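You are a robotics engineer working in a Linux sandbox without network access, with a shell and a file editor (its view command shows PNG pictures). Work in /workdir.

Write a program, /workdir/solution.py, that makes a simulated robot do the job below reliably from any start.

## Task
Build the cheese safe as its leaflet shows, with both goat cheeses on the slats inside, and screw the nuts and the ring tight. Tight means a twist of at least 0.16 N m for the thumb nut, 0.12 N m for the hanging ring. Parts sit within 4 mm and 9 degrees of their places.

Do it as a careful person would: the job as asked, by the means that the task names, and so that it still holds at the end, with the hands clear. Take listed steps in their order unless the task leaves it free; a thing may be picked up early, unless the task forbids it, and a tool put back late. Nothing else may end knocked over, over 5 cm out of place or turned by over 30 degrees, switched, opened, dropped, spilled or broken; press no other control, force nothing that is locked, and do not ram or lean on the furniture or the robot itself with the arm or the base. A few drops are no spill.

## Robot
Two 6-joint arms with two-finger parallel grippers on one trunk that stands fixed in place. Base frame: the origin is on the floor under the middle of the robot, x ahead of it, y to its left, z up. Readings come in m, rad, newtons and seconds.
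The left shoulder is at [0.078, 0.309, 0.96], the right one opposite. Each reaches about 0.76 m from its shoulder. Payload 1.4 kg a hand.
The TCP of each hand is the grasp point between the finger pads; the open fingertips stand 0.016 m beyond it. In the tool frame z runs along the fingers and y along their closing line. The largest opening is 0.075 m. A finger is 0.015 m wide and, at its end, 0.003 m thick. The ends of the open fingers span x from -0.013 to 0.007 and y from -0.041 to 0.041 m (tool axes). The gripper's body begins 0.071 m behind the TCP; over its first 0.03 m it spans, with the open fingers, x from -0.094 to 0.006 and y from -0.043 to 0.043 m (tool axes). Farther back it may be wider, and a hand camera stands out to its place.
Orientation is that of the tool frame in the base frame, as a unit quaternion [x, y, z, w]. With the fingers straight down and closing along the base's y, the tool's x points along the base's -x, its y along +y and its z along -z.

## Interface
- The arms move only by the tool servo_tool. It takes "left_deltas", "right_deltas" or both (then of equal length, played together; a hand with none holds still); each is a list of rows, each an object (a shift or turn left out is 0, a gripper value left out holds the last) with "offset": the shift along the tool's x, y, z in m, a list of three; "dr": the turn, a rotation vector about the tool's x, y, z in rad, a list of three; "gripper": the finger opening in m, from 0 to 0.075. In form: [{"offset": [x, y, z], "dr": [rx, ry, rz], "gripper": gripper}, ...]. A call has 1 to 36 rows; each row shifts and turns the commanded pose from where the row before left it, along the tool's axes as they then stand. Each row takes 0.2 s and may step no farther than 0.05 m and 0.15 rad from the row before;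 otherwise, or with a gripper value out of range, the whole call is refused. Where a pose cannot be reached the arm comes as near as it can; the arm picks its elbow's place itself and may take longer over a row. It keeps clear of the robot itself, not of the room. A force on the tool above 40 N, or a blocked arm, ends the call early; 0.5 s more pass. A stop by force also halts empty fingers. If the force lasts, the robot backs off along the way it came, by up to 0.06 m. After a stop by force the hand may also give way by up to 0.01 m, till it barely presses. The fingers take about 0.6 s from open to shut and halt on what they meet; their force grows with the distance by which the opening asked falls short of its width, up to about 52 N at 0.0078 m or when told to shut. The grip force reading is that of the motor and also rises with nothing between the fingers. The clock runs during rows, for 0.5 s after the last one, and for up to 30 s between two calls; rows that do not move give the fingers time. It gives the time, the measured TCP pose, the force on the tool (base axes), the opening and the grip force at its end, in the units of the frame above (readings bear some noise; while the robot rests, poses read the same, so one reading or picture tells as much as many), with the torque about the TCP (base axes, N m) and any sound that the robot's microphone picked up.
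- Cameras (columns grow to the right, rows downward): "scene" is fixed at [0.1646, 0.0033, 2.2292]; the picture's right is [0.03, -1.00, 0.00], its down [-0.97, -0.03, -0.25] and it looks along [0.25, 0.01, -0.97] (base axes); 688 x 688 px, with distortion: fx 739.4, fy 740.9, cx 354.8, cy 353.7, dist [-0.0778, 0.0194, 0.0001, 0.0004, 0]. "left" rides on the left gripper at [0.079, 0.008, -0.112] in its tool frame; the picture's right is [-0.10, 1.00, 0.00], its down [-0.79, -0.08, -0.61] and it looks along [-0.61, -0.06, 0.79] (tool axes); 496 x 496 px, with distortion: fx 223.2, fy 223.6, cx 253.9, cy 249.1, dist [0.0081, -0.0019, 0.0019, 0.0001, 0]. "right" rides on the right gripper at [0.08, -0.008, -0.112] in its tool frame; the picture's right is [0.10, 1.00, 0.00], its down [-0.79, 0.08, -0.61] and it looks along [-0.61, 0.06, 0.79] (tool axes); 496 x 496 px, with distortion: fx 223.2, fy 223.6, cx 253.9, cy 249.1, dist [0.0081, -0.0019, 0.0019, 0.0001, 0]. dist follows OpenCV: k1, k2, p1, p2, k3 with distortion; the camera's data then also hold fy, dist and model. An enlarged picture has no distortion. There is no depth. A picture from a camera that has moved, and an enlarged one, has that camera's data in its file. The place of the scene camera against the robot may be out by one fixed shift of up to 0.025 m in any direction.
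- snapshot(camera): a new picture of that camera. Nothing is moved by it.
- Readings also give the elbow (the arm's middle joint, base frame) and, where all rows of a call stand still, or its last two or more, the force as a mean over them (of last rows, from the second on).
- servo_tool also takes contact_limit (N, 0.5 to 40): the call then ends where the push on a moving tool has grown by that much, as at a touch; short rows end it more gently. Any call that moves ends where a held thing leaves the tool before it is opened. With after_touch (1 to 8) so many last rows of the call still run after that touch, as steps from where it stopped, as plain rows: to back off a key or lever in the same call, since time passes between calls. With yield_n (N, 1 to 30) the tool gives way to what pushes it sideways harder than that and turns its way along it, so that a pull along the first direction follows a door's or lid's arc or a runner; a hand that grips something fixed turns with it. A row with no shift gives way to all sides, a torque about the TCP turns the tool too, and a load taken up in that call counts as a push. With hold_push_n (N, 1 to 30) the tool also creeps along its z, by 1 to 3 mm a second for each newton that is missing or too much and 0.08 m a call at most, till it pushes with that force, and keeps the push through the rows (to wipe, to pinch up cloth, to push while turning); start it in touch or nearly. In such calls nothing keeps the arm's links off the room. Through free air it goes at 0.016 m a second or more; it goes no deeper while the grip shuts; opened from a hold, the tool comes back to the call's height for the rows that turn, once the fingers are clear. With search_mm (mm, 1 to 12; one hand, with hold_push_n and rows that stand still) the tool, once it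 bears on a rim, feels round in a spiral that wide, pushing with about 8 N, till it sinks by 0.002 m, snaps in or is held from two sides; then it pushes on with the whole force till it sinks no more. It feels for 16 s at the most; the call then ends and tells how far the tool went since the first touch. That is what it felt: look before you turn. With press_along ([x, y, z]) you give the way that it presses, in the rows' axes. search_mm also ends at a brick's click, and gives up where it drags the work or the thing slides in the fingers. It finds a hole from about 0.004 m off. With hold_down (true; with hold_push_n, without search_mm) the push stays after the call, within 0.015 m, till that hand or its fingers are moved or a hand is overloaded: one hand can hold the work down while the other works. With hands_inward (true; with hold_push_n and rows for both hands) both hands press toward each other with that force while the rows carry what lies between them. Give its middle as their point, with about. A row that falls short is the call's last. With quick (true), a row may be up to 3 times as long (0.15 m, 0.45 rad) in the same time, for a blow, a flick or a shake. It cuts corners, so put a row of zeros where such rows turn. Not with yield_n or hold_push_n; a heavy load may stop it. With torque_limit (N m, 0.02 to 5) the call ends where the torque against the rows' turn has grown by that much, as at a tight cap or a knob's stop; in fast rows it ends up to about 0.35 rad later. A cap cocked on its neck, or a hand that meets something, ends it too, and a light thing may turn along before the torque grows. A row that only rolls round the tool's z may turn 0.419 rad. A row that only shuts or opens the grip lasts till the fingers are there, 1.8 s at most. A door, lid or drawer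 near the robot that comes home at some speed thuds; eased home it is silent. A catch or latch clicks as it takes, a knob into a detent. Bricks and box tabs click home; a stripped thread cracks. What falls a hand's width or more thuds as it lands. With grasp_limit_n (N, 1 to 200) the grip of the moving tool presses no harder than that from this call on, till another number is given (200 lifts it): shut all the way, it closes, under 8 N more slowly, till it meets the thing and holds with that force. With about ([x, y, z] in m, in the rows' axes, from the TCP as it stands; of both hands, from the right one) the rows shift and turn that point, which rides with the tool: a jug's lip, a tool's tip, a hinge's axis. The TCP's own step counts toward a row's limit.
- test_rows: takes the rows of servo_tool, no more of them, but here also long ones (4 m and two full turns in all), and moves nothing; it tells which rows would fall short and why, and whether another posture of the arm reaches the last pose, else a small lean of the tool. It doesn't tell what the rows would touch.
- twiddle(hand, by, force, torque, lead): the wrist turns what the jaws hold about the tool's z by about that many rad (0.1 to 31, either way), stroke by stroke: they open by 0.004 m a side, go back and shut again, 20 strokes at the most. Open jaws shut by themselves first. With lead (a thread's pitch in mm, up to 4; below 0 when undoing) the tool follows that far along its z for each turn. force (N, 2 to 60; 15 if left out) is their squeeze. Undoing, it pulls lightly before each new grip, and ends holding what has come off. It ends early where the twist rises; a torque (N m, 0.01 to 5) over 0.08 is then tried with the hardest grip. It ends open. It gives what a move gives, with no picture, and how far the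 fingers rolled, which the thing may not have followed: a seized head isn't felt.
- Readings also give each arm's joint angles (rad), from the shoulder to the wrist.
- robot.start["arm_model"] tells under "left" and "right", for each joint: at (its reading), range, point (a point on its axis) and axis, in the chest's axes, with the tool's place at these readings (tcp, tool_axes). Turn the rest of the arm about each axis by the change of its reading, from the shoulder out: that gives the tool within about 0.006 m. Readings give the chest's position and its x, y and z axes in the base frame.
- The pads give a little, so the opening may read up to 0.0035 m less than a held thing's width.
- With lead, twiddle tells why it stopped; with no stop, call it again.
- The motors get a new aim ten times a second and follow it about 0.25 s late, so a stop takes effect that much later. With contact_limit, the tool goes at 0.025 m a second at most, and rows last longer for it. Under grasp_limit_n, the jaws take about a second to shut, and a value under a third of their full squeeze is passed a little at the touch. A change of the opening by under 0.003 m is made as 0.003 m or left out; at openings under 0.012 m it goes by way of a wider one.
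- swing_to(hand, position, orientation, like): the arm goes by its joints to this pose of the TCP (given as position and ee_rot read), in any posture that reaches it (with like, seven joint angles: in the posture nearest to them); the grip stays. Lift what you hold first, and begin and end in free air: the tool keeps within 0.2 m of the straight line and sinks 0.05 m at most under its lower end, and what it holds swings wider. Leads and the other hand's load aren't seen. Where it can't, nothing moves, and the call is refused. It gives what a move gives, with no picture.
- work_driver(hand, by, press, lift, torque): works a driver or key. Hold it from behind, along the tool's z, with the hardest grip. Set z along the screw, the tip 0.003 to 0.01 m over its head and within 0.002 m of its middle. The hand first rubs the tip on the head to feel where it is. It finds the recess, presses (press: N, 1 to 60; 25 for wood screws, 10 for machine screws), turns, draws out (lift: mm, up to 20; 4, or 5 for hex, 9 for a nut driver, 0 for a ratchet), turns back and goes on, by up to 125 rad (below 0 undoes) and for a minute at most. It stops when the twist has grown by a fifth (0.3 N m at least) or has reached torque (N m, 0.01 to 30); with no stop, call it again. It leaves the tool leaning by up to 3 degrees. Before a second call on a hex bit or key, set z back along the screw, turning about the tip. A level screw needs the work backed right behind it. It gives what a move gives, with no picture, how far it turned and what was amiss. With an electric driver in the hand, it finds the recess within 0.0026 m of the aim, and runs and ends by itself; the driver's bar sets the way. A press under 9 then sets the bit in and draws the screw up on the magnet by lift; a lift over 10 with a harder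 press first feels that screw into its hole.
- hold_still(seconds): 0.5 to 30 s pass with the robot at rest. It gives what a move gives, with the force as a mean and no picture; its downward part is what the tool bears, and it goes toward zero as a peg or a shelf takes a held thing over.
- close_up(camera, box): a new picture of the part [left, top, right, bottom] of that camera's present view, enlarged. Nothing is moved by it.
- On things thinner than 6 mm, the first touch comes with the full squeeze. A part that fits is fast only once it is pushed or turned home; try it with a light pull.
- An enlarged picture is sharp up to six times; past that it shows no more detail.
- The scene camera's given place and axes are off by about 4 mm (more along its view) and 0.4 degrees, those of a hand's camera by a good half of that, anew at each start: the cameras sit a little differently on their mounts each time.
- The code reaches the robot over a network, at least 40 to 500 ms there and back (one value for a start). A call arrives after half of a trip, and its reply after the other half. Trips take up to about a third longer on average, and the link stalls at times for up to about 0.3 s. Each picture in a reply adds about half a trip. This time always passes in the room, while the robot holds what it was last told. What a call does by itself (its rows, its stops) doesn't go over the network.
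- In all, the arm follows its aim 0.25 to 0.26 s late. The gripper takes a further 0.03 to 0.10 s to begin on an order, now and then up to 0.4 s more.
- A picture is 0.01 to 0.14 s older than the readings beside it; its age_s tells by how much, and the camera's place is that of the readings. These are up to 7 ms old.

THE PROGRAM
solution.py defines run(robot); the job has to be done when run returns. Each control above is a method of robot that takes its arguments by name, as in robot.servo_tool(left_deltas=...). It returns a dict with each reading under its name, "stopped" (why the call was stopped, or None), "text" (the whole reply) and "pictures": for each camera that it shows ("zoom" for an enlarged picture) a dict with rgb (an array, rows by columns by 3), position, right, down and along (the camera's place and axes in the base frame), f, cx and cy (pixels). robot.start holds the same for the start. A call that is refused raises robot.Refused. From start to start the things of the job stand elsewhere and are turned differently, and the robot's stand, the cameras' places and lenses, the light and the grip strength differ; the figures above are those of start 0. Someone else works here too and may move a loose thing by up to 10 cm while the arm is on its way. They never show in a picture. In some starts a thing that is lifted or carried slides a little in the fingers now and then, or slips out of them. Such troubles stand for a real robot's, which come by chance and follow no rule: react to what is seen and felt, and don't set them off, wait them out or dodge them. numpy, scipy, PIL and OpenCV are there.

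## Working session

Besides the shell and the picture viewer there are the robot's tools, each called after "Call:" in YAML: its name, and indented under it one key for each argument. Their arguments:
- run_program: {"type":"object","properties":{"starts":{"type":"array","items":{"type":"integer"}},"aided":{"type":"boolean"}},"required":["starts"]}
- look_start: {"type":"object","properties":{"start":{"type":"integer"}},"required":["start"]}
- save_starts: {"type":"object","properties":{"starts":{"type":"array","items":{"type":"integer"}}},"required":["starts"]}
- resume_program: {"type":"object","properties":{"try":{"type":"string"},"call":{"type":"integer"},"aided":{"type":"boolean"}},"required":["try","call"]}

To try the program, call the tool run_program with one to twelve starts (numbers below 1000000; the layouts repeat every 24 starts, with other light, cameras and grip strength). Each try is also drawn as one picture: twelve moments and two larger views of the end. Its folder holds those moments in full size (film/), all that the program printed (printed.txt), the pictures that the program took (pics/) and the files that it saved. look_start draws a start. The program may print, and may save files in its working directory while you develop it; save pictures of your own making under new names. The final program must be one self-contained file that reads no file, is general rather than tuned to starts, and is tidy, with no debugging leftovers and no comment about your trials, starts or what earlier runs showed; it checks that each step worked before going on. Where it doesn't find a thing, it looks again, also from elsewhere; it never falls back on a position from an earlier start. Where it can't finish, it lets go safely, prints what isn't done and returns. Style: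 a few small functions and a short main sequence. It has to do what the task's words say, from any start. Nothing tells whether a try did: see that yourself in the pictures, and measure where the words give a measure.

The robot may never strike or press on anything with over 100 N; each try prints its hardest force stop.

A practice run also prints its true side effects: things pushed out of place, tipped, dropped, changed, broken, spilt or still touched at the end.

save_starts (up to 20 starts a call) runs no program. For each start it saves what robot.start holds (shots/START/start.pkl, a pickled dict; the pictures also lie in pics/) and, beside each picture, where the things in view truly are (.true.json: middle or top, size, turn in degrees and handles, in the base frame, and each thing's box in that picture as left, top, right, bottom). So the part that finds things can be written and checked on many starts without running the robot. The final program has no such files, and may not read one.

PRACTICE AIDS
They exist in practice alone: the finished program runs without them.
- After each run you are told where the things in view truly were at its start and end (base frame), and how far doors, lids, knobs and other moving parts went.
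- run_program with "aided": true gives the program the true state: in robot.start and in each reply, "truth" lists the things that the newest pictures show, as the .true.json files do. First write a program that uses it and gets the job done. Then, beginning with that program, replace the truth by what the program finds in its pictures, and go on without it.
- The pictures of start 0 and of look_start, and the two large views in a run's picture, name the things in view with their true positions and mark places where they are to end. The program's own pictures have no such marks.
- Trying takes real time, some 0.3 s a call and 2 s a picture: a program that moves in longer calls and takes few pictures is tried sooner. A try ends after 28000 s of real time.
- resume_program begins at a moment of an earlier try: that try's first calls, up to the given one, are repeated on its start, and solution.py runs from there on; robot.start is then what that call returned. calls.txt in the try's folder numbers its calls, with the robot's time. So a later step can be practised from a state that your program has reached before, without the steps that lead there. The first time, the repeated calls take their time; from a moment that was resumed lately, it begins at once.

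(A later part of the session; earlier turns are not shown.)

```bash
cd /workdir && cat src/f_ways.py src/g_grips.py
```

```text
# ---------------------------------------------------------------- free ways

FAR = 0.03


def table_gaps(shape, poses):
    return (poses[..., 2, :3] @ shape.corners.T).min(-1) + poses[..., 2, 3] - TABLE_Z


def gaps(shape, poses, bodies):
    """For each pose of a shape: how near it comes to the bodies, up to FAR. The robot counts as 15 mm nearer."""
    result, middles, back = np.full(len(poses), FAR), poses[:, :3, :3] @ shape.middle + poses[:, :3, 3], inverse(poses)
    for body in bodies:
        T, extra = body.T, 15 * MM * (body.kind == "robot")
        off = np.abs(carry(inverse(T), middles) - body.shape.middle) - (body.shape.high - body.shape.low) / 2
        near = np.flatnonzero(np.linalg.norm(np.maximum(off, 0), axis=1) < shape.reach + FAR)
        for some in np.array_split(near, len(near) // 100 + 1):
            D = (back[some] @ T).astype(np.float32)
            points = D[:, :3, :3] @ body.shape.skin.T.astype(np.float32) + D[:, :3, 3:]
            room = ((shape.high - shape.low) / 2 + FAR + extra).astype(np.float32)[:, None]
            which, number = np.nonzero((np.abs(points - shape.middle.astype(np.float32)[:, None]) < room).all(1))
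            if len(which):
                np.minimum.at(result, some[which], shape.distance(points[which, :, number]) - extra)
    return result


def clearance(arm, postures, bodies, hand=None):
    """For each posture: how near the arm, its hand and its load come to the bodies and the table."""
    frames = joint_frames(arm.shoulder, postures)
    movers = [(hand or arm.hand.shape, frames[6]), (LINKS[1], frames[2]), (LINKS[2], frames[3])]
    if arm.held and not hand:
        movers.append((arm.held.shape, frames[6] @ arm.held.local))
    return np.min([np.minimum(gaps(shape, poses, bodies), table_gaps(shape, poses)) for shape, poses in movers], 0)


def is_free(cell, arm, first, last, ends, margin):
    """Whether the arm gets from one posture to another by this margin; near the route's ends it may pass more closely."""
    postures = np.linspace(first, last, int(np.abs(last - first).max() / 0.035) + 3)
    places = arm.tool(postures)[:, :3, 3]
    need = np.min([np.minimum(margin, min(gap - MM, margin / 4) + 4 * margin * np.linalg.norm(places - end, axis=1)) for end, gap in ends], 0)
    if arm.held and cell.inset(places).min() < min(0.03, *(cell.inset(end) - MM for end, _ in ends)):
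        return False
    return all((clearance(arm, postures[k::3], cell.obstacles(arm)) >= need[k::3]).all() for k in range(3))


def way_points(cell, arm, first, last):
    """Postures over both ends of a route, and others that lie more or less between them."""
    lifted = np.array([shifted(arm.tool(q), rise * EZ + back * unit((arm.shoulder - arm.tool(q)[:3, 3]) * (1, 1, 0)))
                       for q in (first, last) for rise, back in ((0.03, 0), (0.06, 0.01), (0.11, 0), (0.11, 0.06), (0.17, 0.1), (0.03, 0.08))])
    blends = first + RANDOM.uniform(0, 1, (60, 1)) * (last - first)
    noise = RANDOM.normal(size=(60, 3)) * (0.25, 0.35, 0.25) - (0, 0.35, 0)
    blends[:, :4] += np.c_[noise, -noise[:, 1:].sum(1)]
    postures = np.clip(np.r_[arm.posture(lifted), blends], JOINT_LOW + 0.05, JOINT_HIGH - 0.05)
    return postures[clearance(arm, postures, cell.obstacles(arm)) > np.where(np.arange(len(postures)) < len(lifted), 0.002, 0.02)]


def cheapest_path(costs, sources, ends):
    """The cheapest chain of nodes from one of the sources to one of the ends."""
    totals, before, _ = dijkstra(np.where(np.isfinite(costs), costs + 1e-9, 0), indices=sources, return_predecessors=True, min_only=True)
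    path = [min(ends, key=totals.__getitem__)]
    while before[path[0]] >= 0:
        path.insert(0, before[path[0]])
    return path if len(path) > 1 else None


def route(cell, arm, goal, margin=0.02):
    """Postures that lead to the goal clear of everything, or None."""
    nodes = np.array([arm.q, goal])
    ends = list(zip(arm.tool(nodes)[:, :3, 3], clearance(arm, nodes, cell.obstacles(arm))))
    if ends[1][1] < 0:
        return None
    if is_free(cell, arm, *nodes, ends, margin):
        return [goal]
    nodes = np.r_[nodes, way_points(cell, arm, *nodes)]
    places, checked = arm.tool(nodes)[:, :3, 3], set()
    costs = np.abs(nodes - nodes[:, None]).max(-1) + 4 * np.linalg.norm(places - places[:, None], axis=-1) + 0.15
    costs[0, 1] = np.inf
    while len(checked) < 250 and (path := cheapest_path(costs, [0], [1])):
        for a, b in zip(path, path[1:]):
            if (a, b) not in checked and not is_free(cell, arm, nodes[a], nodes[b], ends, margin):
                costs[a, b] = np.inf
            checked.add((a, b))
            if costs[a, b] == np.inf:
                break
        else:
            return nodes[path[1:]]
    return route(cell, arm, goal, margin / 2) if margin > 0.006 else None


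def hides(arm, posture, camera):
    """How much of the table an arm hides from a camera in this posture, and a little more the farther it is swung round."""
    frames, rays = joint_frames(arm.shoulder, posture), unit(RANDOM.uniform((0.18, -0.65, TABLE_Z), (0.7, 0.5, TABLE_Z), (20000, 3)) - camera.p)
    bodies = [Body("robot", frames[k], shape=shape) for k, shape in zip((1, 2, 3, 6), (*LINKS, arm.hand.shape))]
    return (cast(bodies, camera.p, rays)[2] >= 0).mean() + 0.02 * abs(posture[0])


def viewpoint(cell, arm, points, distance, across=None, shun=(), lowest=0.0):
    """A posture from which the arm's camera sees these points; across names a line of sight to differ from."""
    postures = np.r_[[arm.q], RANDOM.uniform(JOINT_LOW + 0.15, JOINT_HIGH - 0.15, (30000, 6)) * (0.6, 1, 1, 1, 0.8, 0.8)]
    tools = arm.tool(postures)
    cameras = tools @ arm.camera.local
    sight = points.mean(0) - cameras[:, :3, 3]
    x, y, z = np.einsum("ni,nij->jn", unit(sight), cameras[:, :3, :3])
    cost = np.abs(np.linalg.norm(sight, axis=1) - distance) / 0.08 + 0.3 * np.abs(postures - arm.q).max(1)
    cost += np.where((z > 0) & (np.hypot(x * 0.7, y + 0.35) < 0.25) & (tools[:, 2, 3] > TABLE_Z + lowest), 0, np.inf)
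    if across is None:
        cost += 2 * unit(sight)[:, 2]
    else:
        cost += 3 * (unit(sight * (1, 1, 0)) @ unit(across * (1, 1, 0))) ** 2 + 3 * np.abs(unit(sight)[:, 2] + 0.35)
    cost[0] -= 0.7
    best = np.argsort(cost)[:min(80, np.isfinite(cost).sum())]
    bodies = cell.obstacles(arm)
    best = best[clearance(arm, postures[best], bodies + list(shun)) > FAR - MM] if len(best) else best
    for number in best[:40]:
        origin = cameras[number, :3, 3]
        depth = cast(bodies, origin, unit(points - origin))[0]
        cost[number] += 8 * (depth < np.linalg.norm(points - origin, axis=1) - 0.02).mean()
    return postures[min(best[:40], key=cost.__getitem__)] if len(best) else None


# ---------------------------------------------------------------- grips, and chains of them

def yaws(count, span=2 * np.pi):
    return np.array([turn(k * span / count * EZ) for k in range(count)])


def flipped(turns, axis, height):
    return np.r_[turns, turns @ turn(np.pi * unit(axis), height * MM * EZ)]


# The turns that leave each part as it is.
SAME = dict(slat=yaws(2), cheese=flipped(yaws(24), EX, 15.7), post=flipped(yaws(1), EX + EY, 50), panel=flipped(yaws(2), EX, 49.5),
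            roof=yaws(4), nut=yaws(24), ring=yaws(2))
# Where each part is pinched: x and z of the spot, closing line, width, how far past the TCP the spot lies (mm), and a cost.
PINCHES = dict(
    slat=[(x, z, EY, 12, 11, (x / 28) ** 2 + (z - 9) / 5) for x in (-46, -22, 0, 22, 46) for z in (9, 11, 12.5)],
    cheese=[(0, z, EY, 56, 5, (z - 17) / 10) for z in (17, 22)],
    post=[(0, z, side * EY, 26, 9, cost) for z, cost in ((3, 1.5), (12, 0), (26, 0), (50, 0.5), (74, 0), (88, 0), (97, 1.5)) for side in SIGNS],
    peg=[(0, z, EY, 34, depth, (z - 86) / 8 + (depth - 8) / 4) for z in (86, 91, 95) for depth in (8, 11)],
    panel=[(x, 91, EY, 6, 7, abs(x) / 80) for x in (-42, -20, 0, 20, 42)],
    roof=[(0, z, R[:3, 1], 36, 9, (z - 23) / 10) for z in (23, 25.5) for R in yaws(6, np.pi / 2)],
    nut=[(0, z, EY, 24, 11.5, abs(z - 9.5) / 4) for z in (4, 9.5, 11, 12.5)],
    ring=[(0, z, axis, 26, 11, 0.3) for z in (5, 7.5) for axis in (EX, EY)] + [(0, 30, EX, 35.5, depth, 0.5) for depth in (8, 13)]
    + [(0, 42, EY, 6, 5, 0)])
REST_TURNS = dict(post=range(0, 360, 30), ring=range(0, 360, 45), slat=range(0, 180, 20), roof=range(0, 90, 30))
HOVER = 0.04


@functools.cache
def grips(kind):
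    """The tool poses, in the part's frame, that hold it without the hand touching it elsewhere."""
    found = []
    for x, z, axis, width, depth, cost in PINCHES[kind]:
        upright = pose(vec(x, 0, z) * MM, np.array([np.cross(EZ, axis), axis, -EZ]).T)
        tools = np.array([upright @ turn(angle * EY) @ pose(-depth * MM * EZ) for angle in np.arange(0, 360, 3.75 if kind in ("nut", "peg") else 7.5) * DEG])
        clear = gaps(hand_shape(round(width) + 6), tools, [Body(kind, np.eye(4))]) > 1.5 * MM
        found += [(tool, width * MM, cost) for tool in tools[clear]]
    return SimpleNamespace(**dict(zip(("tools", "widths", "costs"), map(np.array, zip(*found)))))


def tightness(room, scale):
    return np.where(room > 0.15 * scale, 3 * np.exp(-np.maximum(room, 0) / scale), np.inf)


def grips_on(cell, part):
    """The grips to reckon with: all of them, or the one in which a hand has the part."""
    if part.parent in cell.arms:
        return SimpleNamespace(tools=inverse(part.local)[None], widths=vec(part.parent.width), costs=vec(0))
    return grips(part.kind)


class Spot:
    """A pose at which a part is taken or left, with the cost of each grip there, by arm and equal turn."""

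    def __init__(self, cell, part, T, rise=HOVER, after=None, turns=None, pinches=None):
        self.cell, self.part, self.T, self.after, self.checked = cell, part, T, after or self, False
        self.grips = pinches or grips_on(cell, part)
        self.tools = (T @ (SAME[part.kind] if turns is None else turns))[:, None] @ self.grips.tools
        self.postures = np.array([arm.posture(self.tools) for arm in cell.arms])
        self.lifted = np.array([arm.posture(shifted(self.tools, rise * EZ)) for arm in cell.arms])
        self.dislike = np.array([self.grips.costs / 2 + 0.5 * (1 + self.tools[..., 2, 2]) + self.ill_luck(arm) for arm in cell.arms])
        self.costs = self.dislike + tightness(np.minimum(leeway(self.postures), leeway(self.lifted)), 0.1)
        self.costs[[part.parent is cell.other(arm) for arm in cell.arms]] = np.inf
        self.rough = self.costs + tightness(table_gaps(hand_shape(40), self.tools), 4 * MM)

    @property
    def cost(self):
        return (self.costs if self.checked else self.rough).min(1)

    def ill_luck(self, arm):
        """Counts against tool poses like those at which something has gone wrong."""
        return sum(2 * np.exp(-np.square((self.tools - tool) * (2, 2, 2, 25)).sum((-1, -2))) for tool in arm.mishaps)

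    def check(self, things=None):
        """Adds what it costs to pass close by the other things."""
        if self.checked:
            return self
        others = [body for body in things or self.cell.things if body is not self.part] + [self.cell.chest]
        self.costs[~np.isfinite(self.rough)], self.checked = np.inf, True
        for (number, arm), width in itertools.product(enumerate(self.cell.arms), np.unique(self.grips.widths)):
            some = np.isfinite(self.costs[number]) & (self.grips.widths == width)
            if some.any():
                hand = hand_shape(round(width / MM) + 12)
                room = np.minimum(*(clearance(arm, postures[number][some], others, hand) for postures in (self.postures, self.lifted)))
                self.costs[number][some] += tightness(room, 4 * MM)
        return self


def free_places(cell, part, count=10):
    """Places on the table with room for the part, spread out, and outside the ground that is kept free."""
    half = (part.shape.high - part.shape.low)[:2] / 2
    grid = np.array([(x, y, TABLE_Z) for x in np.arange(0.25, 0.62, 0.02) for y in np.arange(-0.54, 0.55, 0.02)])
    taken = np.vstack([carry(body.T, body.shape.skin[::3]) for body in cell.things + cell.kept_free if body is not part])
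    room, inset = cKDTree(taken[:, :2]).query(grid[:, :2])[0], cell.inset(grid)
    merit = np.minimum(room - np.linalg.norm(half), 0.07) + 0.4 * np.minimum(inset, 0.1) - 0.12 * grid[:, 0] - 0.03 * np.abs(grid[:, 1])
    merit[(room < 0.025 + half.min()) | (inset < 0.04 + half.max())] = -np.inf
    places = []
    while len(places) < count and merit.max() > -np.inf:
        places.append(grid[merit.argmax()])
        merit[np.linalg.norm(grid - places[-1], axis=1) < 0.075] = -np.inf
    return places


def rest_spots(cell, part, drop=0.0, sideways=False):
    """Where a part may be let go, that far over the table, to be taken anew. A ring that is let go at a slant settles upright."""
    others = [body for body in cell.things + cell.kept_free if body is not part]
    if part.kind == "panel":
        slots = [cell.loose("rack")[0].T @ pose(vec(0, y, z) * MM + drop * EZ) for y, z in RACK_SLOTS]
        return [Spot(cell, part, T) for T in slots if gaps(part.shape, T[None], [body for body in others if body.kind == "panel"])[0] > 0.01]
    rests = [(resting(part.kind), yaw) for yaw in REST_TURNS.get(part.kind, [0])]
    if sideways and part.kind in ("post", "cheese", "nut"):
        rests += [(resting(part.kind, np.pi / 2 * EY), yaw) for yaw in range(0, 360, 45)]
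    spots = []
    for place, (rest, yaw) in itertools.product(free_places(cell, part), rests):
        frame = flat(*place[:2], yaw * DEG, TABLE_Z + drop)
        if gaps(part.shape, (frame @ rest)[None], others)[0] < 0.015:
            continue
        spots.append(Spot(cell, part, frame @ rest))
        if part.kind == "ring":
            upright = spots[-1]
            spots += [Spot(cell, part, frame @ resting("ring", slant * DEG * EX), after=upright) for slant in (-18, -25)]
            spots += [Spot(cell, part, frame @ LOOKS["ring"][1][0][0])]
    return spots


def cheapest_chain(sources, rests, goals, direct=True):
    """The cheapest chain of spots from a source to a goal, with one grip from each to the next."""
    spots, first, last = sources + rests + goals, len(sources), len(sources) + len(rests)
    arrive, leave = (np.array([spot.cost.ravel() for spot in some]) for some in (spots, [spot.after for spot in spots]))
    costs = np.array([(row + arrive).min(1) + 3 for row in leave])
    while True:
        costs[:, :first] = costs[last:] = np.inf
        costs[:first, last:] += 0 if direct else np.inf
        path = cheapest_path(costs, range(first), range(last, len(spots)))
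        unchecked = [k for k in path or () if not (spots[k].checked and spots[k].after.checked) and (direct or k < last)]
        if not unchecked:
            return ([spots[k] for k in path], costs[path[:-1], path[1:]].sum()) if path else (None, np.inf)
        for k in unchecked:
            spots[k].check()
            spots[k].after.check()
            arrive[k], leave[k] = spots[k].cost.ravel(), spots[k].after.cost.ravel()
            costs[k], costs[:, k] = (leave[k] + arrive).min(1) + 3, (leave + arrive[k]).min(1) + 3


def first_leg(cell, parts, ends, direct=True):
    """The next carry that brings one of the parts nearer to one of the end spots, or there if one grip does."""
    sources = [Spot(cell, part, part.T) for part in parts]
    chain, cost = cheapest_chain(sources, [], ends) if direct else (None, np.inf)
    if cost > 9.5:
        overturned = all(part.kind == "nut" and tilt_of(part.T) > 1 for part in parts)
        chain, cost = cheapest_chain(sources, rest_spots(cell, parts[0], sideways=overturned), ends, direct)
    return chain and leg_between(cell, *chain[:2], ends)


def leg_between(cell, source, target, ends):
    """The arm, hold and final pose with which a part best goes from one spot to another."""
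    costs = source.cost + target.cost
    number, grip = np.unravel_index(costs.argmin(), costs.shape)
    here, there = (spot.tools[spot.costs[number, :, grip].argmin(), grip] for spot in (source, target))
    hold, width = inverse(source.part.T) @ here, source.grips.widths[grip]
    trace("leg", source.part.kind, cell.arms[number].name, target in ends, round(costs.min(), 1), "pitch", *(round(np.arccos(min(1, -T[2, 2])) / DEG) for T in (here, there)))
    return SimpleNamespace(part=source.part, arm=cell.arms[number], hold=hold, width=width, gap=min(width + 15 * MM, 0.075),
                           target=there @ inverse(hold), goal=ends.index(target) if target in ends else None, cost=costs.min())


def held_leg(cell, arm, ends):
    """The carry for a part that is in the hand already: to one of the end spots if its hold allows, or else to a rest."""
    for drop, sideways in ((0, False), (0.004, False), (0, True), (0.012, True), (0.025, True)):
        spots = [spot.check() for some in (ends, rest_spots(cell, arm.held, drop, sideways)) for spot in sorted(some, key=lambda spot: spot.cost.min())[:25]]
        if any(spot.cost.min() < np.inf for spot in spots):
            target = min(spots, key=lambda spot: spot.cost.min() + 4 * (spot not in ends))
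            there = target.tools[target.costs[cell.arms.index(arm), :, 0].argmin(), 0]
            trace("held leg", arm.held.kind, arm.name, round(target.cost.min(), 1), target in ends, drop)
            return SimpleNamespace(part=arm.held, arm=arm, target=there @ arm.held.local, goal=ends.index(target) if target in ends else None)
    raise Failed(f"no place for the {arm.held.kind}")
```

```bash
cd /workdir && cat src/h_cell.py src/i_survey.py
```

```text
# ---------------------------------------------------------------- the robot at its table

STOCK = dict(leaflet=1, roof=1, base=1, rack=1, post=4, cheese=2, slat=4, nut=4, ring=1)


class Cell:
    """The robot, the things that it knows of, and the plain moves and looks."""

    def __init__(self, robot):
        self.robot, self.belief, self.things, self.kept_free = robot, Belief(), [], []
        self.arms = [Arm(robot, name, self.belief) for name in ("left", "right")]
        self.scene = self.belief.add(Camera(robot, "scene"), spread(15, 0.35))
        self.chest, self.floor = Body("robot", np.eye(4), shape=CHEST), Body("room", flat(0, 0), shape=FLOOR)
        self.stock = [self.belief.add(Body(kind, np.eye(4)), spread(1, 1)) for kind, count in STOCK.items() for _ in range(count)]
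        self.base = next(body for body in self.stock if body.kind == "base")
        self.edge, self.ends, self.upset = 0.0, (-1.0, 1.0), False
        for arm in self.arms:
            arm.park = min((arm.park + (more * arm.side, 0, 0, 0, 0, 0) for more in (0, 0.3, 0.6)), key=lambda q: hides(arm, q, self.scene))
        self.troubles = (Failed, robot.Refused, ValueError, LookupError, cv2.error)

    def measure_table(self, view):
        edge, *self.ends = table_bounds(view, self.bodies())
        self.edge = min([edge] + [body.p[0] for body in self.things])
        self.floor.local = flat(self.edge, 0)

    def inset(self, points):
        """How far these points lie inside the table's outline."""
        return np.min([points[..., 0] - self.edge, points[..., 1] - self.ends[0], self.ends[1] - points[..., 1]], 0)

    @property
    def safe(self):
        return [self.base] + [body for body in self.things if body.seat is not None]

    def other(self, arm):
        return self.arms[arm is self.arms[0]]

    def bodies(self):
        return self.things + [self.chest, self.floor] + [body for arm in self.arms for body in arm.bodies]

    def obstacles(self, arm):
        return [body for body in self.things if body is not arm.held] + [self.chest] + self.other(arm).bodies

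    def loose(self, kind):
        return [body for body in self.things if body.kind == kind and body.seat is None]

    def unpack_rack(self):
        """From now on the panels count as things of their own."""
        rack, = self.loose("rack")
        rack.shape = EMPTY_RACK
        for y, z in RACK_SLOTS:
            panel = self.belief.add(Body("panel", pose(vec(0, y, z) * MM), rack), spread((1.5, 0.7, 0.2), (0.7, 0.2, 0.3)))
            self.belief.attach(panel, None)
            self.things.append(panel)
            self.stock.append(panel)

    def send(self, rows, **options):
        """Plays rows, given by arm, and tells why they were stopped."""
        count = max(map(len, rows.values()))
        for first in range(0, count, 36):
            deltas = {arm.name + "_deltas": (own + [{}] * (count - len(own)))[first:first + 36] for arm, own in rows.items()}
            reply = self.robot.servo_tool(**deltas, **options)
            for arm in self.arms:
                arm.read(reply)
            trace("sent", rows, reply)
            if reply["stopped"]:
                break
        for arm in rows:
            lag = difference(arm.aim, arm.reading)
            arm.aim = arm.reading if reply["stopped"] else nudged(arm.aim, 0.3 * np.clip(lag, -spread(2, 0.5), spread(2, 0.5)))
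            if arm.held:
                self.belief.loosen(arm.held, spread(0.3, 0.3))
        return reply["stopped"]

    def move(self, arm, postures, speed=1.0, gap=None):
        """Takes the arm through postures in free air; the fingers go to gap on the way."""
        if leeway(np.array(postures)).min() < -0.08:
            raise Failed(f"the {arm.name} arm does not reach that far")
        rows = arm.rows(postures, speed) + [{}, {}]
        if gap is not None:
            rows[0]["gripper"] = gap
        stopped = self.send({arm: rows})
        if arm.has_lost:
            raise Failed(f"the {arm.held.kind} has slipped out")
        if stopped:
            raise Failed(f"the {arm.name} arm was stopped: {stopped}")

    def slide(self, arm, tool, speed=0.5, gap=None):
        self.move(arm, arm.line(tool), speed, gap)

    def travel(self, arm, goal, gap=None):
        """Goes to a posture by a free way; the other arm gives way if it has to."""
        arm.hand.shape = arm.hand.shape if gap is None else hand_shape(round(gap / MM))
        way = route(self, arm, goal)
        if way is None and not self.other(arm).parked:
            self.park(self.other(arm))
            way = route(self, arm, goal)
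        if way is None:
            raise Failed(f"no free way for the {arm.name} arm")
        if np.abs(np.array(way) - arm.q).max() > 0.01 or gap is not None:
            self.move(arm, way, 0.8 if arm.held else 1.0, gap)

    def park(self, arm):
        """Takes the arm out of the way; a hand that holds something stays over the table."""
        aside = arm.tool(np.r_[0.2 * arm.side, arm.q[1:]])
        goals = [arm.posture(shifted(aside, rise * EZ)) for rise in (0, 0.06, 0.12)] if arm.held else [arm.park] * (not arm.parked)
        for goal in goals:
            if leeway(goal) > 0 and (way := route(self, arm, goal)) is not None:
                return self.move(arm, way)

    def make_room(self, arm, tools):
        """Sends the other arm away if it is near the hand at any of these poses."""
        if clearance(arm, arm.posture(np.array(tools)), self.other(arm).bodies, hand_shape(75)).min() < FAR - MM:
            self.park(self.other(arm))

    def jostle(self, *bodies):
        """Allows for what carrying or touching may have done to these bodies."""
        for body in bodies:
            self.belief.loosen(body, on_table(1.5, 0.5) * (1, 1, 0, 0, 0, 1) if body is self.base else spread(1.2, 1.2))

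    def refit(self, views, subjects, together):
        """Corrects what is believed by these pictures, and gives the merit of each subject that they show."""
        belief, bodies, step = self.belief, self.bodies(), np.zeros(len(self.belief.P))
        for group in [subjects] if together else [[body] for body in subjects]:
            if max(stray(belief, view, group[0]) for view in views) > 10 * MM:
                rough = rough_step(belief, views, group, bodies)
                belief.nudge(rough)
                step += rough
        belief.nudge(-step)
        pairs = fit(belief, views, [body for body in self.things if body.kind != "leaflet"], bodies, first_step=step)
        scores = {body: merit(pairs, views, body, bodies) for body in subjects}
        trace("look", self, views, subjects, list(scores.values()), False)
        return {body: score for body, score in scores.items() if score is not None}

    def settle(self, views, subjects, together=False):
        """Tells whether the subjects are about where they are believed to be, and learns from the pictures if so.
        Where one fits worse than it did, it is tried whether it has shifted, on the table or between the fingers."""
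        belief, before = self.belief, self.belief.state()
        trace("before", self, views, subjects)
        start, scores = before, self.refit(views, subjects, together)
        for body in [body for body in scores if scores[body] < body.merit - 0.12 and not together]:
            best, local = belief.state(), body.local
            belief.restore(start)
            if body.parent in self.arms:
                belief.loosen(body, spread((7, 0.5, 7), (1.5, 7, 1.5)), body.parent.T[:3, :3])
            else:
                belief.loosen(body, on_table(8, 4) if body.seat is None else spread(3, 3))
            loosened, trial = belief.state(), self.refit(views, subjects, together)
            if trial.get(body, 0) > max(scores.get(body, 0) + 0.04 + 10 * body.way_from(local), 1.15):
                start, scores = loosened, trial
                trace("shifted", body.kind)
            else:
                belief.restore(best)
        if (np.median if together else min)(list(scores.values()) or [not together]) < 0.9:
            belief.restore(before)
            return False
        for body, score in scores.items():
            body.merit = score
        return True

    def relocate(self, views, subjects, guesses, doubt, axes=np.eye(3), least=1.1):
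        """Fits the first subject anew from each guess, with the others riding on it. Keeps the best fit if it is good.
        In a hand, a fit counts for less the farther the part would have moved."""
        before, results, body, local = self.belief.state(), [], subjects[0], subjects[0].local
        for T, share in itertools.product(guesses, (1, 0.25)):
            self.belief.put(body, T, body.parent, share * doubt, axes)
            score = np.median(list(self.refit(views, subjects, True).values()) or [0])
            score -= min(5 * body.way_from(local), 0.2) * (body.parent in self.arms)
            results.append((score * stands_free(body, body.T, [other for other in self.things if other not in subjects]), self.belief.state()))
            self.belief.restore(before)
        score, state = best_of(results)
        trace("relocated", body.kind, *[float(result[0]) for result in results])
        if score > least:
            self.belief.restore(state)
        return score > least

    def find_in_hand(self, views, part, least=1.1):
        """Finds out how a part lies between the fingers: it may have turned or slid, and a post held by its corners may have twisted."""
        tool, size = part.parent.T, part.shape.high - part.shape.low
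        askew = wrap(np.arctan2(*(tool[:3, 1] @ part.T[:3, 1::-1])), np.pi / 2)
        twists = (0, askew, askew - np.sign(askew) * np.pi / 2) if part.kind == "post" and abs(askew) > 8 * DEG else (0,)
        guesses = [turn(angle * DEG * tool[:3, 1], tool[:3, 3]) @ part.T @ turn(twist * EZ) for twist in twists for angle in (0, 15, -15, 30, -30, 50, -50, 80, -80)]
        guesses += [shifted(part.T, share * size.max() * part.T[:3, size.argmax()]) for share in (0.11, -0.11, 0.22, -0.22)]
        return self.relocate(views, [part], guesses, spread((8, 2, 8), (3, 8, 3)), tool[:3, :3], least)

    def expect(self, cameras, subjects, points=None):
        """Takes a close picture of the subjects with each camera; they have to be about where they are believed to be."""
        points = np.vstack([carry(body.T, body.shape.corners) for body in subjects]) if points is None else points
        part, held = subjects[0], subjects[0].parent in self.arms
        for _ in range(2):
            views, usual = [camera.zoom(points, 0.17 if camera is self.scene else 0.45) for camera in cameras], min(part.merit - 0.1, 1.45)
            fits = self.settle(views, subjects)
            if held and (part.merit < usual or not fits) and self.find_in_hand(views, part, max(fits * part.merit + 0.08, 1.2)):
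                fits = self.settle(views, subjects)
            if fits and (part.merit > 1.12 or not held):
                if part.kind == "post" and any([read_grooves(self.belief, view, part, self.bodies()) for view in views]):
                    raise Failed("the post's grooves face another way")
                return
        part.merit = 0
        raise Failed(f"the {part.kind} is not where it should be")


# ---------------------------------------------------------------- taking stock

TABLE_CORNERS = np.array([(x, y, TABLE_Z) for x in (0.15, 1.0) for y in (-0.7, 0.65)])


def missing(cell):
    return [body for body in cell.stock if body not in cell.things]


def find_safe(cell):
    """Checks that the safe stands where it stood, and looks for it round that place if it does not."""
    view = cell.scene.zoom(carry(cell.base.T, cell.base.shape.corners * 1.2), 0.17)
    cell.belief.loosen(cell.base, on_table(3, 1.5) * (1, 1, 0, 0, 0, 1))
    if not cell.settle([view], cell.safe, together=True):
        view = cell.scene.zoom(carry(cell.base.T, cell.base.shape.corners * (2.2, 2.2, 1)))
        guesses = [shifted(cell.base.T, (x, y, 0)) for x, y in itertools.product((-0.06, 0, 0.06), repeat=2)]
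        if not cell.relocate([view], cell.safe, guesses, on_table(25, 10)):
            raise Failed("the safe is not found")


def ways_to_lie(part, place, level):
    return [flat(*place[:2], yaw_of(part.T) + yaw * DEG, level) @ rest for rest, step, span in LOOKS[part.kind][1] for yaw in range(0, span, max(step, 45))]


def find_on_table(cell):
    find(cell, cell.scene.zoom(TABLE_CORNERS), missing(cell), 1.08)


def find_on_safe(cell):
    """Looks for the parts that were last on the safe or over it: near that place, at several levels and turned about."""
    for part in missing(cell):
        if part.kind in SEATS and np.abs(carry(inverse(cell.base.T), part.p)[:2]).max() < 0.12:
            view = cell.scene.zoom(part.p + 0.09 * np.array(CORNERS), 0.17)
            below = part.p + vec(0, 0, 0.02) + 0.01 * np.array([*CORNERS, 0 * EZ])
            levels = {round(point[2] - cast(cell.things, point, -EZ[None])[0][0], 2) for point in below}
            guesses = [part.T] + [T for level in levels for T in ways_to_lie(part, part.p, level)]
            cell.things.append(part)
            if not cell.relocate([view], [part], guesses, spread((12, 12, 4), (5, 5, 12))):
                cell.things.remove(part)


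def inspect(cell, part):
    """Finds out by a look from the side how a part lies that has turned up. Tells whether it is there at all."""
    middle, cameras = carry(part.T, part.shape.middle), [cell.scene]
    points = middle + (part.shape.reach + 0.01) * unit(RANDOM.normal(size=(30, 3)) * (1, 1, 0.5))
    for arm in sorted(cell.arms, key=lambda arm: -arm.side * middle[1]):
        posture = None if arm.held else viewpoint(cell, arm, np.maximum(points, (-9, -9, middle[2])), 0.18 + part.shape.reach, middle - cell.scene.p)
        if posture is not None and len(cameras) == 1:
            cell.travel(arm, posture)
            cameras.insert(0, arm.camera)
    views, part.merit = [camera.zoom(points, 0.17 if camera is cell.scene else 0.3) for camera in cameras], 0
    if cell.settle(views, [part]) and part.merit > 1.45 and part.kind != "nut":
        return True
    guesses = [part.T] + ways_to_lie(part, middle, TABLE_Z + max(table_gaps(part.shape, part.T), 0))
    return cell.relocate(views, [part], guesses, spread((6, 6, 2), (4, 4, 15)), least=1.22)


def look_round(cell, arm, spot, rise=0.1):
    """A wide look at a spot of the table with a hand's camera: it tells the arm's errors and shows hidden parts."""
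    posture = viewpoint(cell, arm, spot + 0.08 * np.array(CORNERS) + rise * EZ, 0.3, lowest=0.22)
    if posture is None:
        return
    cell.travel(arm, posture)
    view, bodies = arm.camera.zoom(spot, 1.0), cell.bodies()
    if arm.camera.white is None:
        arm.camera.white = table_white(view, bodies)
    subjects = [body for body in cell.things if in_view(view, body) and body.kind != "leaflet"]
    if subjects and cell.settle([view], subjects, together=True):
        for post in cell.loose("post"):
            read_grooves(cell.belief, view, post, bodies)
        find(cell, view, missing(cell))


def search(cell):
    """Looks for missing parts with the hands' cameras: where they last were, then all over the table."""
    wanted = [body for body in missing(cell) if body.kind != "leaflet"]
    spots = [body.p * (1, 1, 0) for body in wanted if body.p.any()]
    spots += [vec(cell.edge + x, y, 0) for y in (-0.1, 0.1, -0.3, 0.3, -0.52, 0.5) for x in (0.06, 0.26, 0.44)]
    for spot in spots:
        if any(body not in cell.things for body in wanted) and not any(arm.held for arm in cell.arms):
            look_round(cell, cell.arms[int(spot[1] < 0)], spot + TABLE_Z * EZ, 0.03)


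def find_missing(cell):
    """Tries one way after another to find what is missing, and inspects each loose part that turns up."""
    for way in (find_on_table, find_on_safe, search):
        if wanted := missing(cell):
            way(cell)
        for part in [part for part in wanted if part in cell.things and part.kind in SEATS and seat_of(cell, part) is None]:
            if not inspect(cell, part):
                cell.things.remove(part)
        for arm in cell.arms:
            cell.park(arm)


def unfinished(cell):
    """The parts that are in no hand and belong to a step which is not done."""
    return [part for part in cell.things if part.kind in undone(cell) and part.parent not in cell.arms and not part.tight]


def take_stock(cell):
    """With the arms out of the way, checks that each thing is in its place and finds those that are not."""
    for arm in cell.arms:
        cell.park(arm)
    if cell.base not in cell.things:
        return
    find_safe(cell)
    for part in unfinished(cell):
        if not (part.merit and cell.settle([cell.scene.zoom(carry(part.T, part.shape.corners), 0.17)], [part])):
            cell.things.remove(part)
            trace("gone", part.kind, part.p * 1e3)
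    find_missing(cell)
    cell.things += [part for part in missing(cell) if part.seat is not None]
    for part in unfinished(cell):
        part.merit = 2.0
        note_seated(cell, part)


def first_survey(cell):
    """Finds all things in the scene picture, and checks them with the hands' cameras."""
    for arm in cell.arms:
        cell.park(arm)
    view = cell.scene.zoom(TABLE_CORNERS)
    cell.scene.white = table_white(view, cell.bodies())
    cell.measure_table(view)
    find(cell, view, missing(cell))
    for arm in cell.arms:
        for ahead, aside in ((0.25, 0.1), (0.15, 0.35), (0.2, -0.05)):
            look_round(cell, arm, vec(cell.edge + ahead, aside * arm.side, TABLE_Z))
        cell.park(arm)
    cell.measure_table(view)
    find_missing(cell)
    if not (cell.loose("base") and cell.loose("rack")):
        raise Failed("the base or the rack is not found")
    cell.unpack_rack()
    return True
```

```bash
cd /workdir && cat src/j_carry.py src/k_base.py
```

```text
# ---------------------------------------------------------------- taking, carrying and fitting parts

SEATS = dict(
    slat=[pose((0, y, 26.3 * MM)) for y in NOTCHES],
    cheese=[pose(vec(0, side * 33.4, 38.3) * MM) for side in SIGNS],
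    post=[pose((corner * 78.1 + 20 * EZ) * MM, rotation((k + 2) * np.pi / 2 * EZ)) for k, corner in enumerate(CORNERS)],
    panel=[turn(k * np.pi / 2 * EZ) @ pose(vec(0, 78.1, 20) * MM) for k in range(4)],
    roof=[pose(120 * MM * EZ)],
    nut=[pose((corner * 78.1 + 132 * EZ) * MM) for corner in CORNERS],
    ring=[pose(149 * MM * EZ)])
# How far over its seat a part first meets what guides it, and how well it has to be lined up there.
ENTRY = dict(slat=0.004, cheese=0.0, post=0.12, panel=0.1, roof=0.02, nut=0.008, ring=0.008)
# How far over its seat a part is brought before it is lined up.
ABOVE = dict(slat=0.022, cheese=0.02, post=0.14, panel=0.125, roof=0.04, nut=0.025, ring=0.025)
LEEWAY = dict(slat=spread((2.5, 1.2, 2.5), (3, 1.5, 0.8)), cheese=spread(2, 3), post=spread((1.3, 1.3, 2.5), (0.8, 0.8, 1.5)),
              panel=spread((1.3, 1, 2.5), (0.8, 0.6, 0.6)), roof=spread((1.3, 1.3, 2.5), (0.8, 0.8, 0.5)),
              nut=spread((0.6, 0.6, 1.5), (1.5, 1.5, 30)), ring=spread((0.6, 0.6, 1.5), (1.5, 1.5, 10)))
# The stretches of the way down (mm over the seat), and whether the part has to find an opening in them.
STRETCHES = dict(slat=[(8, -1, True)], cheese=[(5, 0, False)], post=[(124, 113, True), (113, 14, False), (14, 4, True), (4, -1, False)],
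                 panel=[(104, 94, True), (94, 50, False), (50, -1, False)], roof=[(24, 13, True), (13, -1, False)])
SQUEEZE = dict(cheese=4)


def line_up(cell, arm, wanted, look, leeway, tries=3):
    """Looks and corrects till the tool, or the part that it holds, is at the pose wanted."""
    for _ in range(tries):
        look()
        mover = arm.held or arm
        error = difference(mover.T, wanted())
        trace("line up", error / spread(1, 1))
        if (np.abs(error) < leeway).all():
            return True
        cell.slide(arm, wanted() @ inverse(mover.T) @ arm.T)
    return False


def lift_of(cell, part):
    """How far a part has to go straight up to be free of the safe, or of the table."""
    height = table_gaps(part.shape, part.T)
    if np.abs(carry(inverse(cell.base.T), part.p)[:2]).max() > 0.1:
        return np.clip(2 * HOVER - height, 0, HOVER)
    return max(0, SEATS[part.kind][0][2, 3] + ABOVE[part.kind] - height)


def take(cell, leg):
    arm, part = leg.arm, leg.part
    hover = max(HOVER, carry(part.T, part.shape.corners)[:, 2].max() + 0.025 - (part.T @ leg.hold)[2, 3])
    look = functools.partial(cell.expect, [arm.camera], [part])
    cell.make_room(arm, [part.T @ leg.hold])
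    come_down(cell, arm, lambda: part.T @ leg.hold, hover, leg.gap, look, spread((5, 4, 8), 4))
    line_up(cell, arm, lambda: part.T @ leg.hold, look, spread(1.5, 2), 2)
    off = difference(part.T @ leg.hold, arm.T) * (1, 0, 1, 0, 1, 0)
    cell.send({arm: [dict(gripper=0.0), {}]}, grasp_limit_n=SQUEEZE.get(part.kind, 200))
    if not leg.width - 5 * MM < arm.gap < leg.gap - 11 * MM:
        raise Failed(f"the fingers missed the {part.kind}")
    cell.belief.put(part, arm.T @ inverse(nudged(leg.hold, off)), arm, spread((2, 0.4, 2), (0.7, 1.5, 0.7)), arm.T[:3, :3])
    arm.held, arm.width, part.merit = part, leg.width, 2.0
    draw_back(cell, arm, lift_of(cell, part))


def way_out(cell, arm, tool, height):
    """The move that takes the hand straight up from a pose; where the arm is too short for that, at a slant or with a turn."""
    asides, best = [unit(way * (1, 1, 0)) for way in (-tool[:3, 2], arm.shoulder - tool[:3, 3])], (-np.inf, None)
    for lean, aside, twist in itertools.product((0, 0.2, 0.5, 0.9), asides, (0, 0.25, -0.25)):
        move = shifted(turn(twist * EZ, tool[:3, 3]), height * (EZ + lean * aside))
        way = arm.line(move @ tool, tool, 0.006)
        room = clearance(arm, way, cell.obstacles(arm)).min() if lean or twist else FAR
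        best = best_of([best, (min(leeway(way).min(), 0) + 50 * min(room - MM, 0), move)])
        if best[0] == 0:
            break
    return best[1]


def draw_back(cell, arm, height):
    cell.slide(arm, way_out(cell, arm, arm.T, height) @ arm.T)


def come_down(cell, arm, wanted, height, gap, look, leeway):
    """Brings the tool over the pose wanted, lines it up there, and lowers it."""
    arm.errand, arm.hand.shape = wanted(), hand_shape(round((gap or arm.gap) / MM))
    over = way_out(cell, arm, wanted(), height)
    cell.travel(arm, arm.posture(over @ wanted()), gap)
    line_up(cell, arm, lambda: over @ wanted() @ (arm.held.local if arm.held else np.eye(4)), look, leeway)
    cell.slide(arm, wanted())


def open_and_rise(cell, arm, part):
    """Opens the fingers a little and draws them up and away from a part."""
    cell.send({arm: [dict(gripper=min(arm.gap + 12 * MM, 0.075))]})
    draw_back(cell, arm, max(0.03, carry(part.T, part.shape.corners)[:, 2].max() + 0.03 - arm.p[2]))


def let_go(cell, arm):
    part, arm.held = arm.held, None
    cell.belief.attach(part, None)
    open_and_rise(cell, arm, part)


def set_down(cell, arm, target):
    part = arm.held
    arm.errand = target @ inverse(part.local)
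    look = functools.partial(cell.expect, [arm.camera, cell.scene], [part])
    cell.make_room(arm, [arm.errand])
    cell.travel(arm, arm.posture(shifted(arm.errand, 0.03 * EZ)))
    cell.jostle(part)
    look()
    if part.kind == "panel":
        lower(cell, arm, lambda rise: shifted(target, rise * EZ), look, 0.02, 0.008, True)
    tool = shifted(target, -1.5 * MM * EZ) @ inverse(part.local)
    cell.slide(arm, shifted(tool, -min(table_gaps(arm.hand.shape, tool) + MM, 0) * EZ), 0.3)
    let_go(cell, arm)
    if part.kind == "ring" and tilt_of(target) < 0.6:
        cell.belief.put(part, flat(*part.p[:2], yaw_of(part.T)), None, on_table(3, 10))
    else:
        fall = table_gaps(part.shape, part.T) - RACK_SLOTS[0][1] * MM * (part.kind == "panel")
        cell.belief.put(part, shifted(part.T, -fall * EZ), None, spread((2, 2, 1), (1, 1, 3)))
    part.merit = 2.0
    cell.expect([arm.camera], [part])


def empty_hands(cell):
    for arm in cell.arms:
        if arm.held:
            set_down(cell, arm, held_leg(cell, arm, []).target)


def watch(cell, arm, target):
    """Brings the other hand's camera to a side view of a seat. Gives the cameras to look with, and the points to frame."""
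    part, other = arm.held, cell.other(arm)
    points = np.r_[carry(part.T, part.shape.corners), carry(shifted(target, ENTRY[part.kind] / 2 * EZ), part.shape.corners)]
    below = Body("robot", target @ inverse(part.local), shape=arm.hand.shape)
    posture = viewpoint(cell, other, points[::max(len(points) // 40, 1)], 0.27, part.p - arm.camera.p, [below])
    if posture is None:
        return [arm.camera, cell.scene]
    cell.travel(other, posture)
    return [arm.camera, other.camera]


def offer(cell, arm, seat):
    """Carries the held part over its seat. Gives its pose at a height over the seat, and a way to look at it."""
    part, entry = arm.held, ENTRY[arm.held.kind]

    def over(rise):
        return shifted(cell.base.T @ seat, rise * EZ)

    def look():
        cell.expect(cameras, [part, cell.base], np.r_[carry(part.T, part.shape.corners), carry(over(entry - 0.04), part.shape.corners)])

    arm.errand = over(0) @ inverse(part.local)
    cell.make_room(arm, [over(rise) @ inverse(part.local) for rise in (0, entry)])
    cell.travel(arm, arm.posture(over(ABOVE[part.kind]) @ inverse(part.local)))
    cell.jostle(part)
    part.merit = 2.0
    cameras = watch(cell, arm, over(0))
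    line_up(cell, arm, lambda: over(ABOVE[part.kind]), look, spread(6, 3), 2)
    return over, look


def circling(first, last, radius):
    """Poses that sink from one to the other and circle a little meanwhile, so that a part slips off a rim."""
    shares = np.linspace(0, 1, 15)[1:]
    swings = radius * np.sin(np.pi * shares ** 1.5)[:, None] * np.c_[np.cos(14 * shares), np.sin(14 * shares), np.sin(9 * shares)]
    return [shifted(between(first, last, min(2.5 * share, 1)), swing * (1, 1, 0)) @ turn(5 * swing * EZ) for share, swing in zip(shares, swings)]


def lower(cell, arm, over, look, high, low, guided):
    """One stretch of the way down. Where the part catches on a rim, it is lifted, lined up and aimed more to the other side."""
    part, aside = arm.held, np.zeros(3)
    for attempt in range(6):
        if attempt or high > ENTRY[part.kind]:
            cell.slide(arm, shifted(over(high), aside) @ inverse(part.local))
            line_up(cell, arm, lambda: shifted(over(high), aside), look, LEEWAY[part.kind], 3)
        if guided or attempt:
            way = circling(part.T, shifted(over(low), aside), (1.2 + 0.5 * attempt) * MM)
            cell.move(arm, arm.posture(np.array(way) @ inverse(part.local)))
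        else:
            cell.slide(arm, over(low) @ inverse(part.local), 0.25)
        cell.jostle(part, cell.base)
        look()
        off = part.p - over(max(low, 0))[:3, 3]
        trace("lowered", part.kind, low, difference(over(low), part.T) / spread(1, 1), arm.force)
        if off[2] < (1.5 * MM if part.kind == "slat" else 3 * MM if low <= 0 or arm.force[2] > 4 else 5 * MM):
            return
        aside = np.clip(aside - np.clip(off, -1.3 * MM, 1.3 * MM), -2.5 * MM, 2.5 * MM) * (1, 1, 0)
    raise Failed(f"the {part.kind} does not go in")


def insert(cell, arm, seat):
    """Lowers the held part into its seat and lets it go."""
    part = arm.held
    over, look = offer(cell, arm, seat)
    for high, low, guided in STRETCHES[part.kind]:
        lower(cell, arm, over, look, high * MM, low * MM, guided)
    let_go(cell, arm)
    cell.belief.put(part, over(0), cell.base, spread((1.5, 1.5, 0.7), (0.7, 0.7, 2)))


def seat_of(cell, part):
    """The number of the seat in which a part sits, or on whose thread it stands; None if there is none."""
    for number, seat in enumerate(SEATS[part.kind]):
        for same in SAME[part.kind]:
            off = difference(cell.base.T @ seat, part.T @ same)
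            off[2] = max(off[2] - 6 * MM, 0) if part.kind in KNURL else off[2]
            off[0] *= 0.1 if part.kind == "panel" else 1
            off[5] *= part.kind not in ("cheese", *KNURL)
            if np.linalg.norm(off[:3]) < 3.5 * MM and np.linalg.norm(off[3:]) < 8 * DEG:
                return number
    return None


def note_seated(cell, part):
    """Tells whether a part is in a seat; if so, it rides with the base from now on. The grooves leave a panel just one place."""
    part.seat = seat_of(cell, part)
    cell.belief.attach(part, None if part.seat is None else cell.base)
    if part.kind == "panel" and part.seat is not None:
        cell.belief.put(part, cell.base.T @ SEATS["panel"][part.seat], cell.base, spread(1, 0.7))
    return part.seat is not None


def open_seats(cell, kind):
    """The free seats of a kind that come next: the far ones first."""
    taken = [body.seat for body in cell.things if body.kind == kind]
    ahead = {k: (cell.base.T @ seat)[0, 3] for k, seat in enumerate(SEATS[kind]) if k not in taken}
    return [k for k in ahead if ahead[k] > max(ahead.values()) - 0.04]


# ---------------------------------------------------------------- bringing the base within reach

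def work_place(cell, y):
    """The arms reach over the safe only when it stands near the table's edge."""
    yaw = yaw_of(cell.base.T)
    return flat(max(cell.edge + 0.097, min(cell.base.p[0], 0.41)), np.clip(y, -0.22, 0.12), yaw - wrap(yaw, np.pi))


def on_the_table(cell):
    return [part for kind in SEATS if kind != "panel" for part in cell.loose(kind)]


def in_the_way(cell, goal):
    poses = np.array([between(cell.base.T, goal, share) for share in np.linspace(0, 1, 12)])
    return [part for part in on_the_table(cell) if gaps(cell.base.shape, poses[1:], [part]).min() < 0.008]


def aside_leg(cell, part, base):
    """The carry to a free place from which a part can later be fitted."""
    return first_leg(cell, [part], [Spot(cell, part, base @ seat, ABOVE[part.kind]) for seat in SEATS[part.kind]], direct=False)


def put_aside(cell, parts, base):
    """Moves one of these parts to a free place."""
    for part in parts:
        if leg := aside_leg(cell, part, base):
            take(cell, leg)
            return set_down(cell, leg.arm, leg.target)
    raise Failed("no way to clear the ground")


def rod_holds(cell, goal):
    """For each arm, a hold on the near rod on its side that lasts all the way to the goal."""
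    choices = []
    for arm in cell.arms:
        rod = max(CORNERS, key=lambda corner: cell.base.T[:3, :3] @ corner @ (-1, arm.side, 0)) * 78.1 * MM + 0.112 * EZ
        tools = np.array([heading_pose(carry(cell.base.T, rod), -arm.side * heading * DEG, pitch * DEG) @ pose(-6 * MM * EZ)
                          for heading in range(25, 80, 8) for pitch in range(0, 60, 6)])
        holds = inverse(cell.base.T) @ tools
        ways = arm.posture(np.array([shifted(tools, HOVER * EZ), tools, goal @ holds]))
        off_middle = (arm.side * (tools[:, 1, :3] @ hand_shape(32).corners.T + tools[:, 1, 3:] - cell.base.p[1])).min(1)
        cost = tightness(leeway(ways).min(0), 0.15) + 0.5 * (1 + tools[:, 2, 2]) + 2 * np.exp(-off_middle / 0.012)
        for postures in ways[1:]:
            cost += tightness(clearance(arm, postures, [body for body in cell.things if body is not cell.base] + [cell.chest], hand_shape(32)), 6 * MM)
        if not np.isfinite(cost.min()):
            raise Failed("no way to take hold of the base")
        choices.append(holds[cost.argmin()])
    return choices


def drag_base(cell, goal):
    """Slides the base along the table by its two near rods."""
    base, holds = cell.base, dict(zip(cell.arms, rod_holds(cell, goal)))
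    cell.make_room(cell.arms[0], [base.T @ holds[cell.arms[0]]])
    for arm, hold in holds.items():
        look = functools.partial(cell.expect, [arm.camera], [base])
        cell.jostle(base)
        come_down(cell, arm, lambda: base.T @ hold, HOVER, 0.032, look, spread(3, 4))
        line_up(cell, arm, lambda: base.T @ hold, look, spread(1.2, 3), 2)
    cell.send({arm: [dict(gripper=0.0), {}] for arm in holds}, grasp_limit_n=200)
    if min(arm.gap for arm in holds) < 2 * MM:
        raise Failed("the fingers missed a rod")
    for _ in range(3):
        start, count = base.T, int(np.abs(difference(base.T, goal) / spread(12, 3)).max()) + 1
        ways = {arm: [between(start, goal, k / count) @ inverse(start) @ arm.T for k in range(1, count + 1)] for arm in holds}
        stopped = cell.send({arm: arm.rows(arm.posture(np.array(way))) + [{}, {}] for arm, way in ways.items()})
        middles = [(arm.T @ inverse(hold))[:2, 3] for arm, hold in holds.items()]
        cell.belief.put(base, flat(*np.mean(middles, 0), yaw_of(start if stopped else goal)), None, on_table(5, 2))
        cell.expect([arm.camera for arm in holds] + [cell.scene], [base])
        trace("dragged", difference(goal, base.T) / spread(1, 1))
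        if stopped or np.linalg.norm(base.p - goal[:3, 3]) < 4 * MM:
            break
    cell.send({arm: [dict(gripper=0.022)] for arm in holds})
    cell.jostle(base)
    for arm in holds:
        draw_back(cell, arm, 0.05)


def bring_base(cell, y):
    """Clears the way and slides the base to the work place. Tells whether it stands there."""
    empty_hands(cell)
    goal = work_place(cell, y)
    cell.kept_free = [Body("room", shifted(goal, 0.1 * EX), shape=KEPT_FREE)]
    if cell.base.p[0] < max(goal[0, 3] + 0.008, 0.44) and np.abs(difference(cell.base.T, goal) / spread(35, 10)).max() < 1:
        return True
    if parts := in_the_way(cell, goal):
        put_aside(cell, parts, goal)
    else:
        drag_base(cell, goal)
    return False
```

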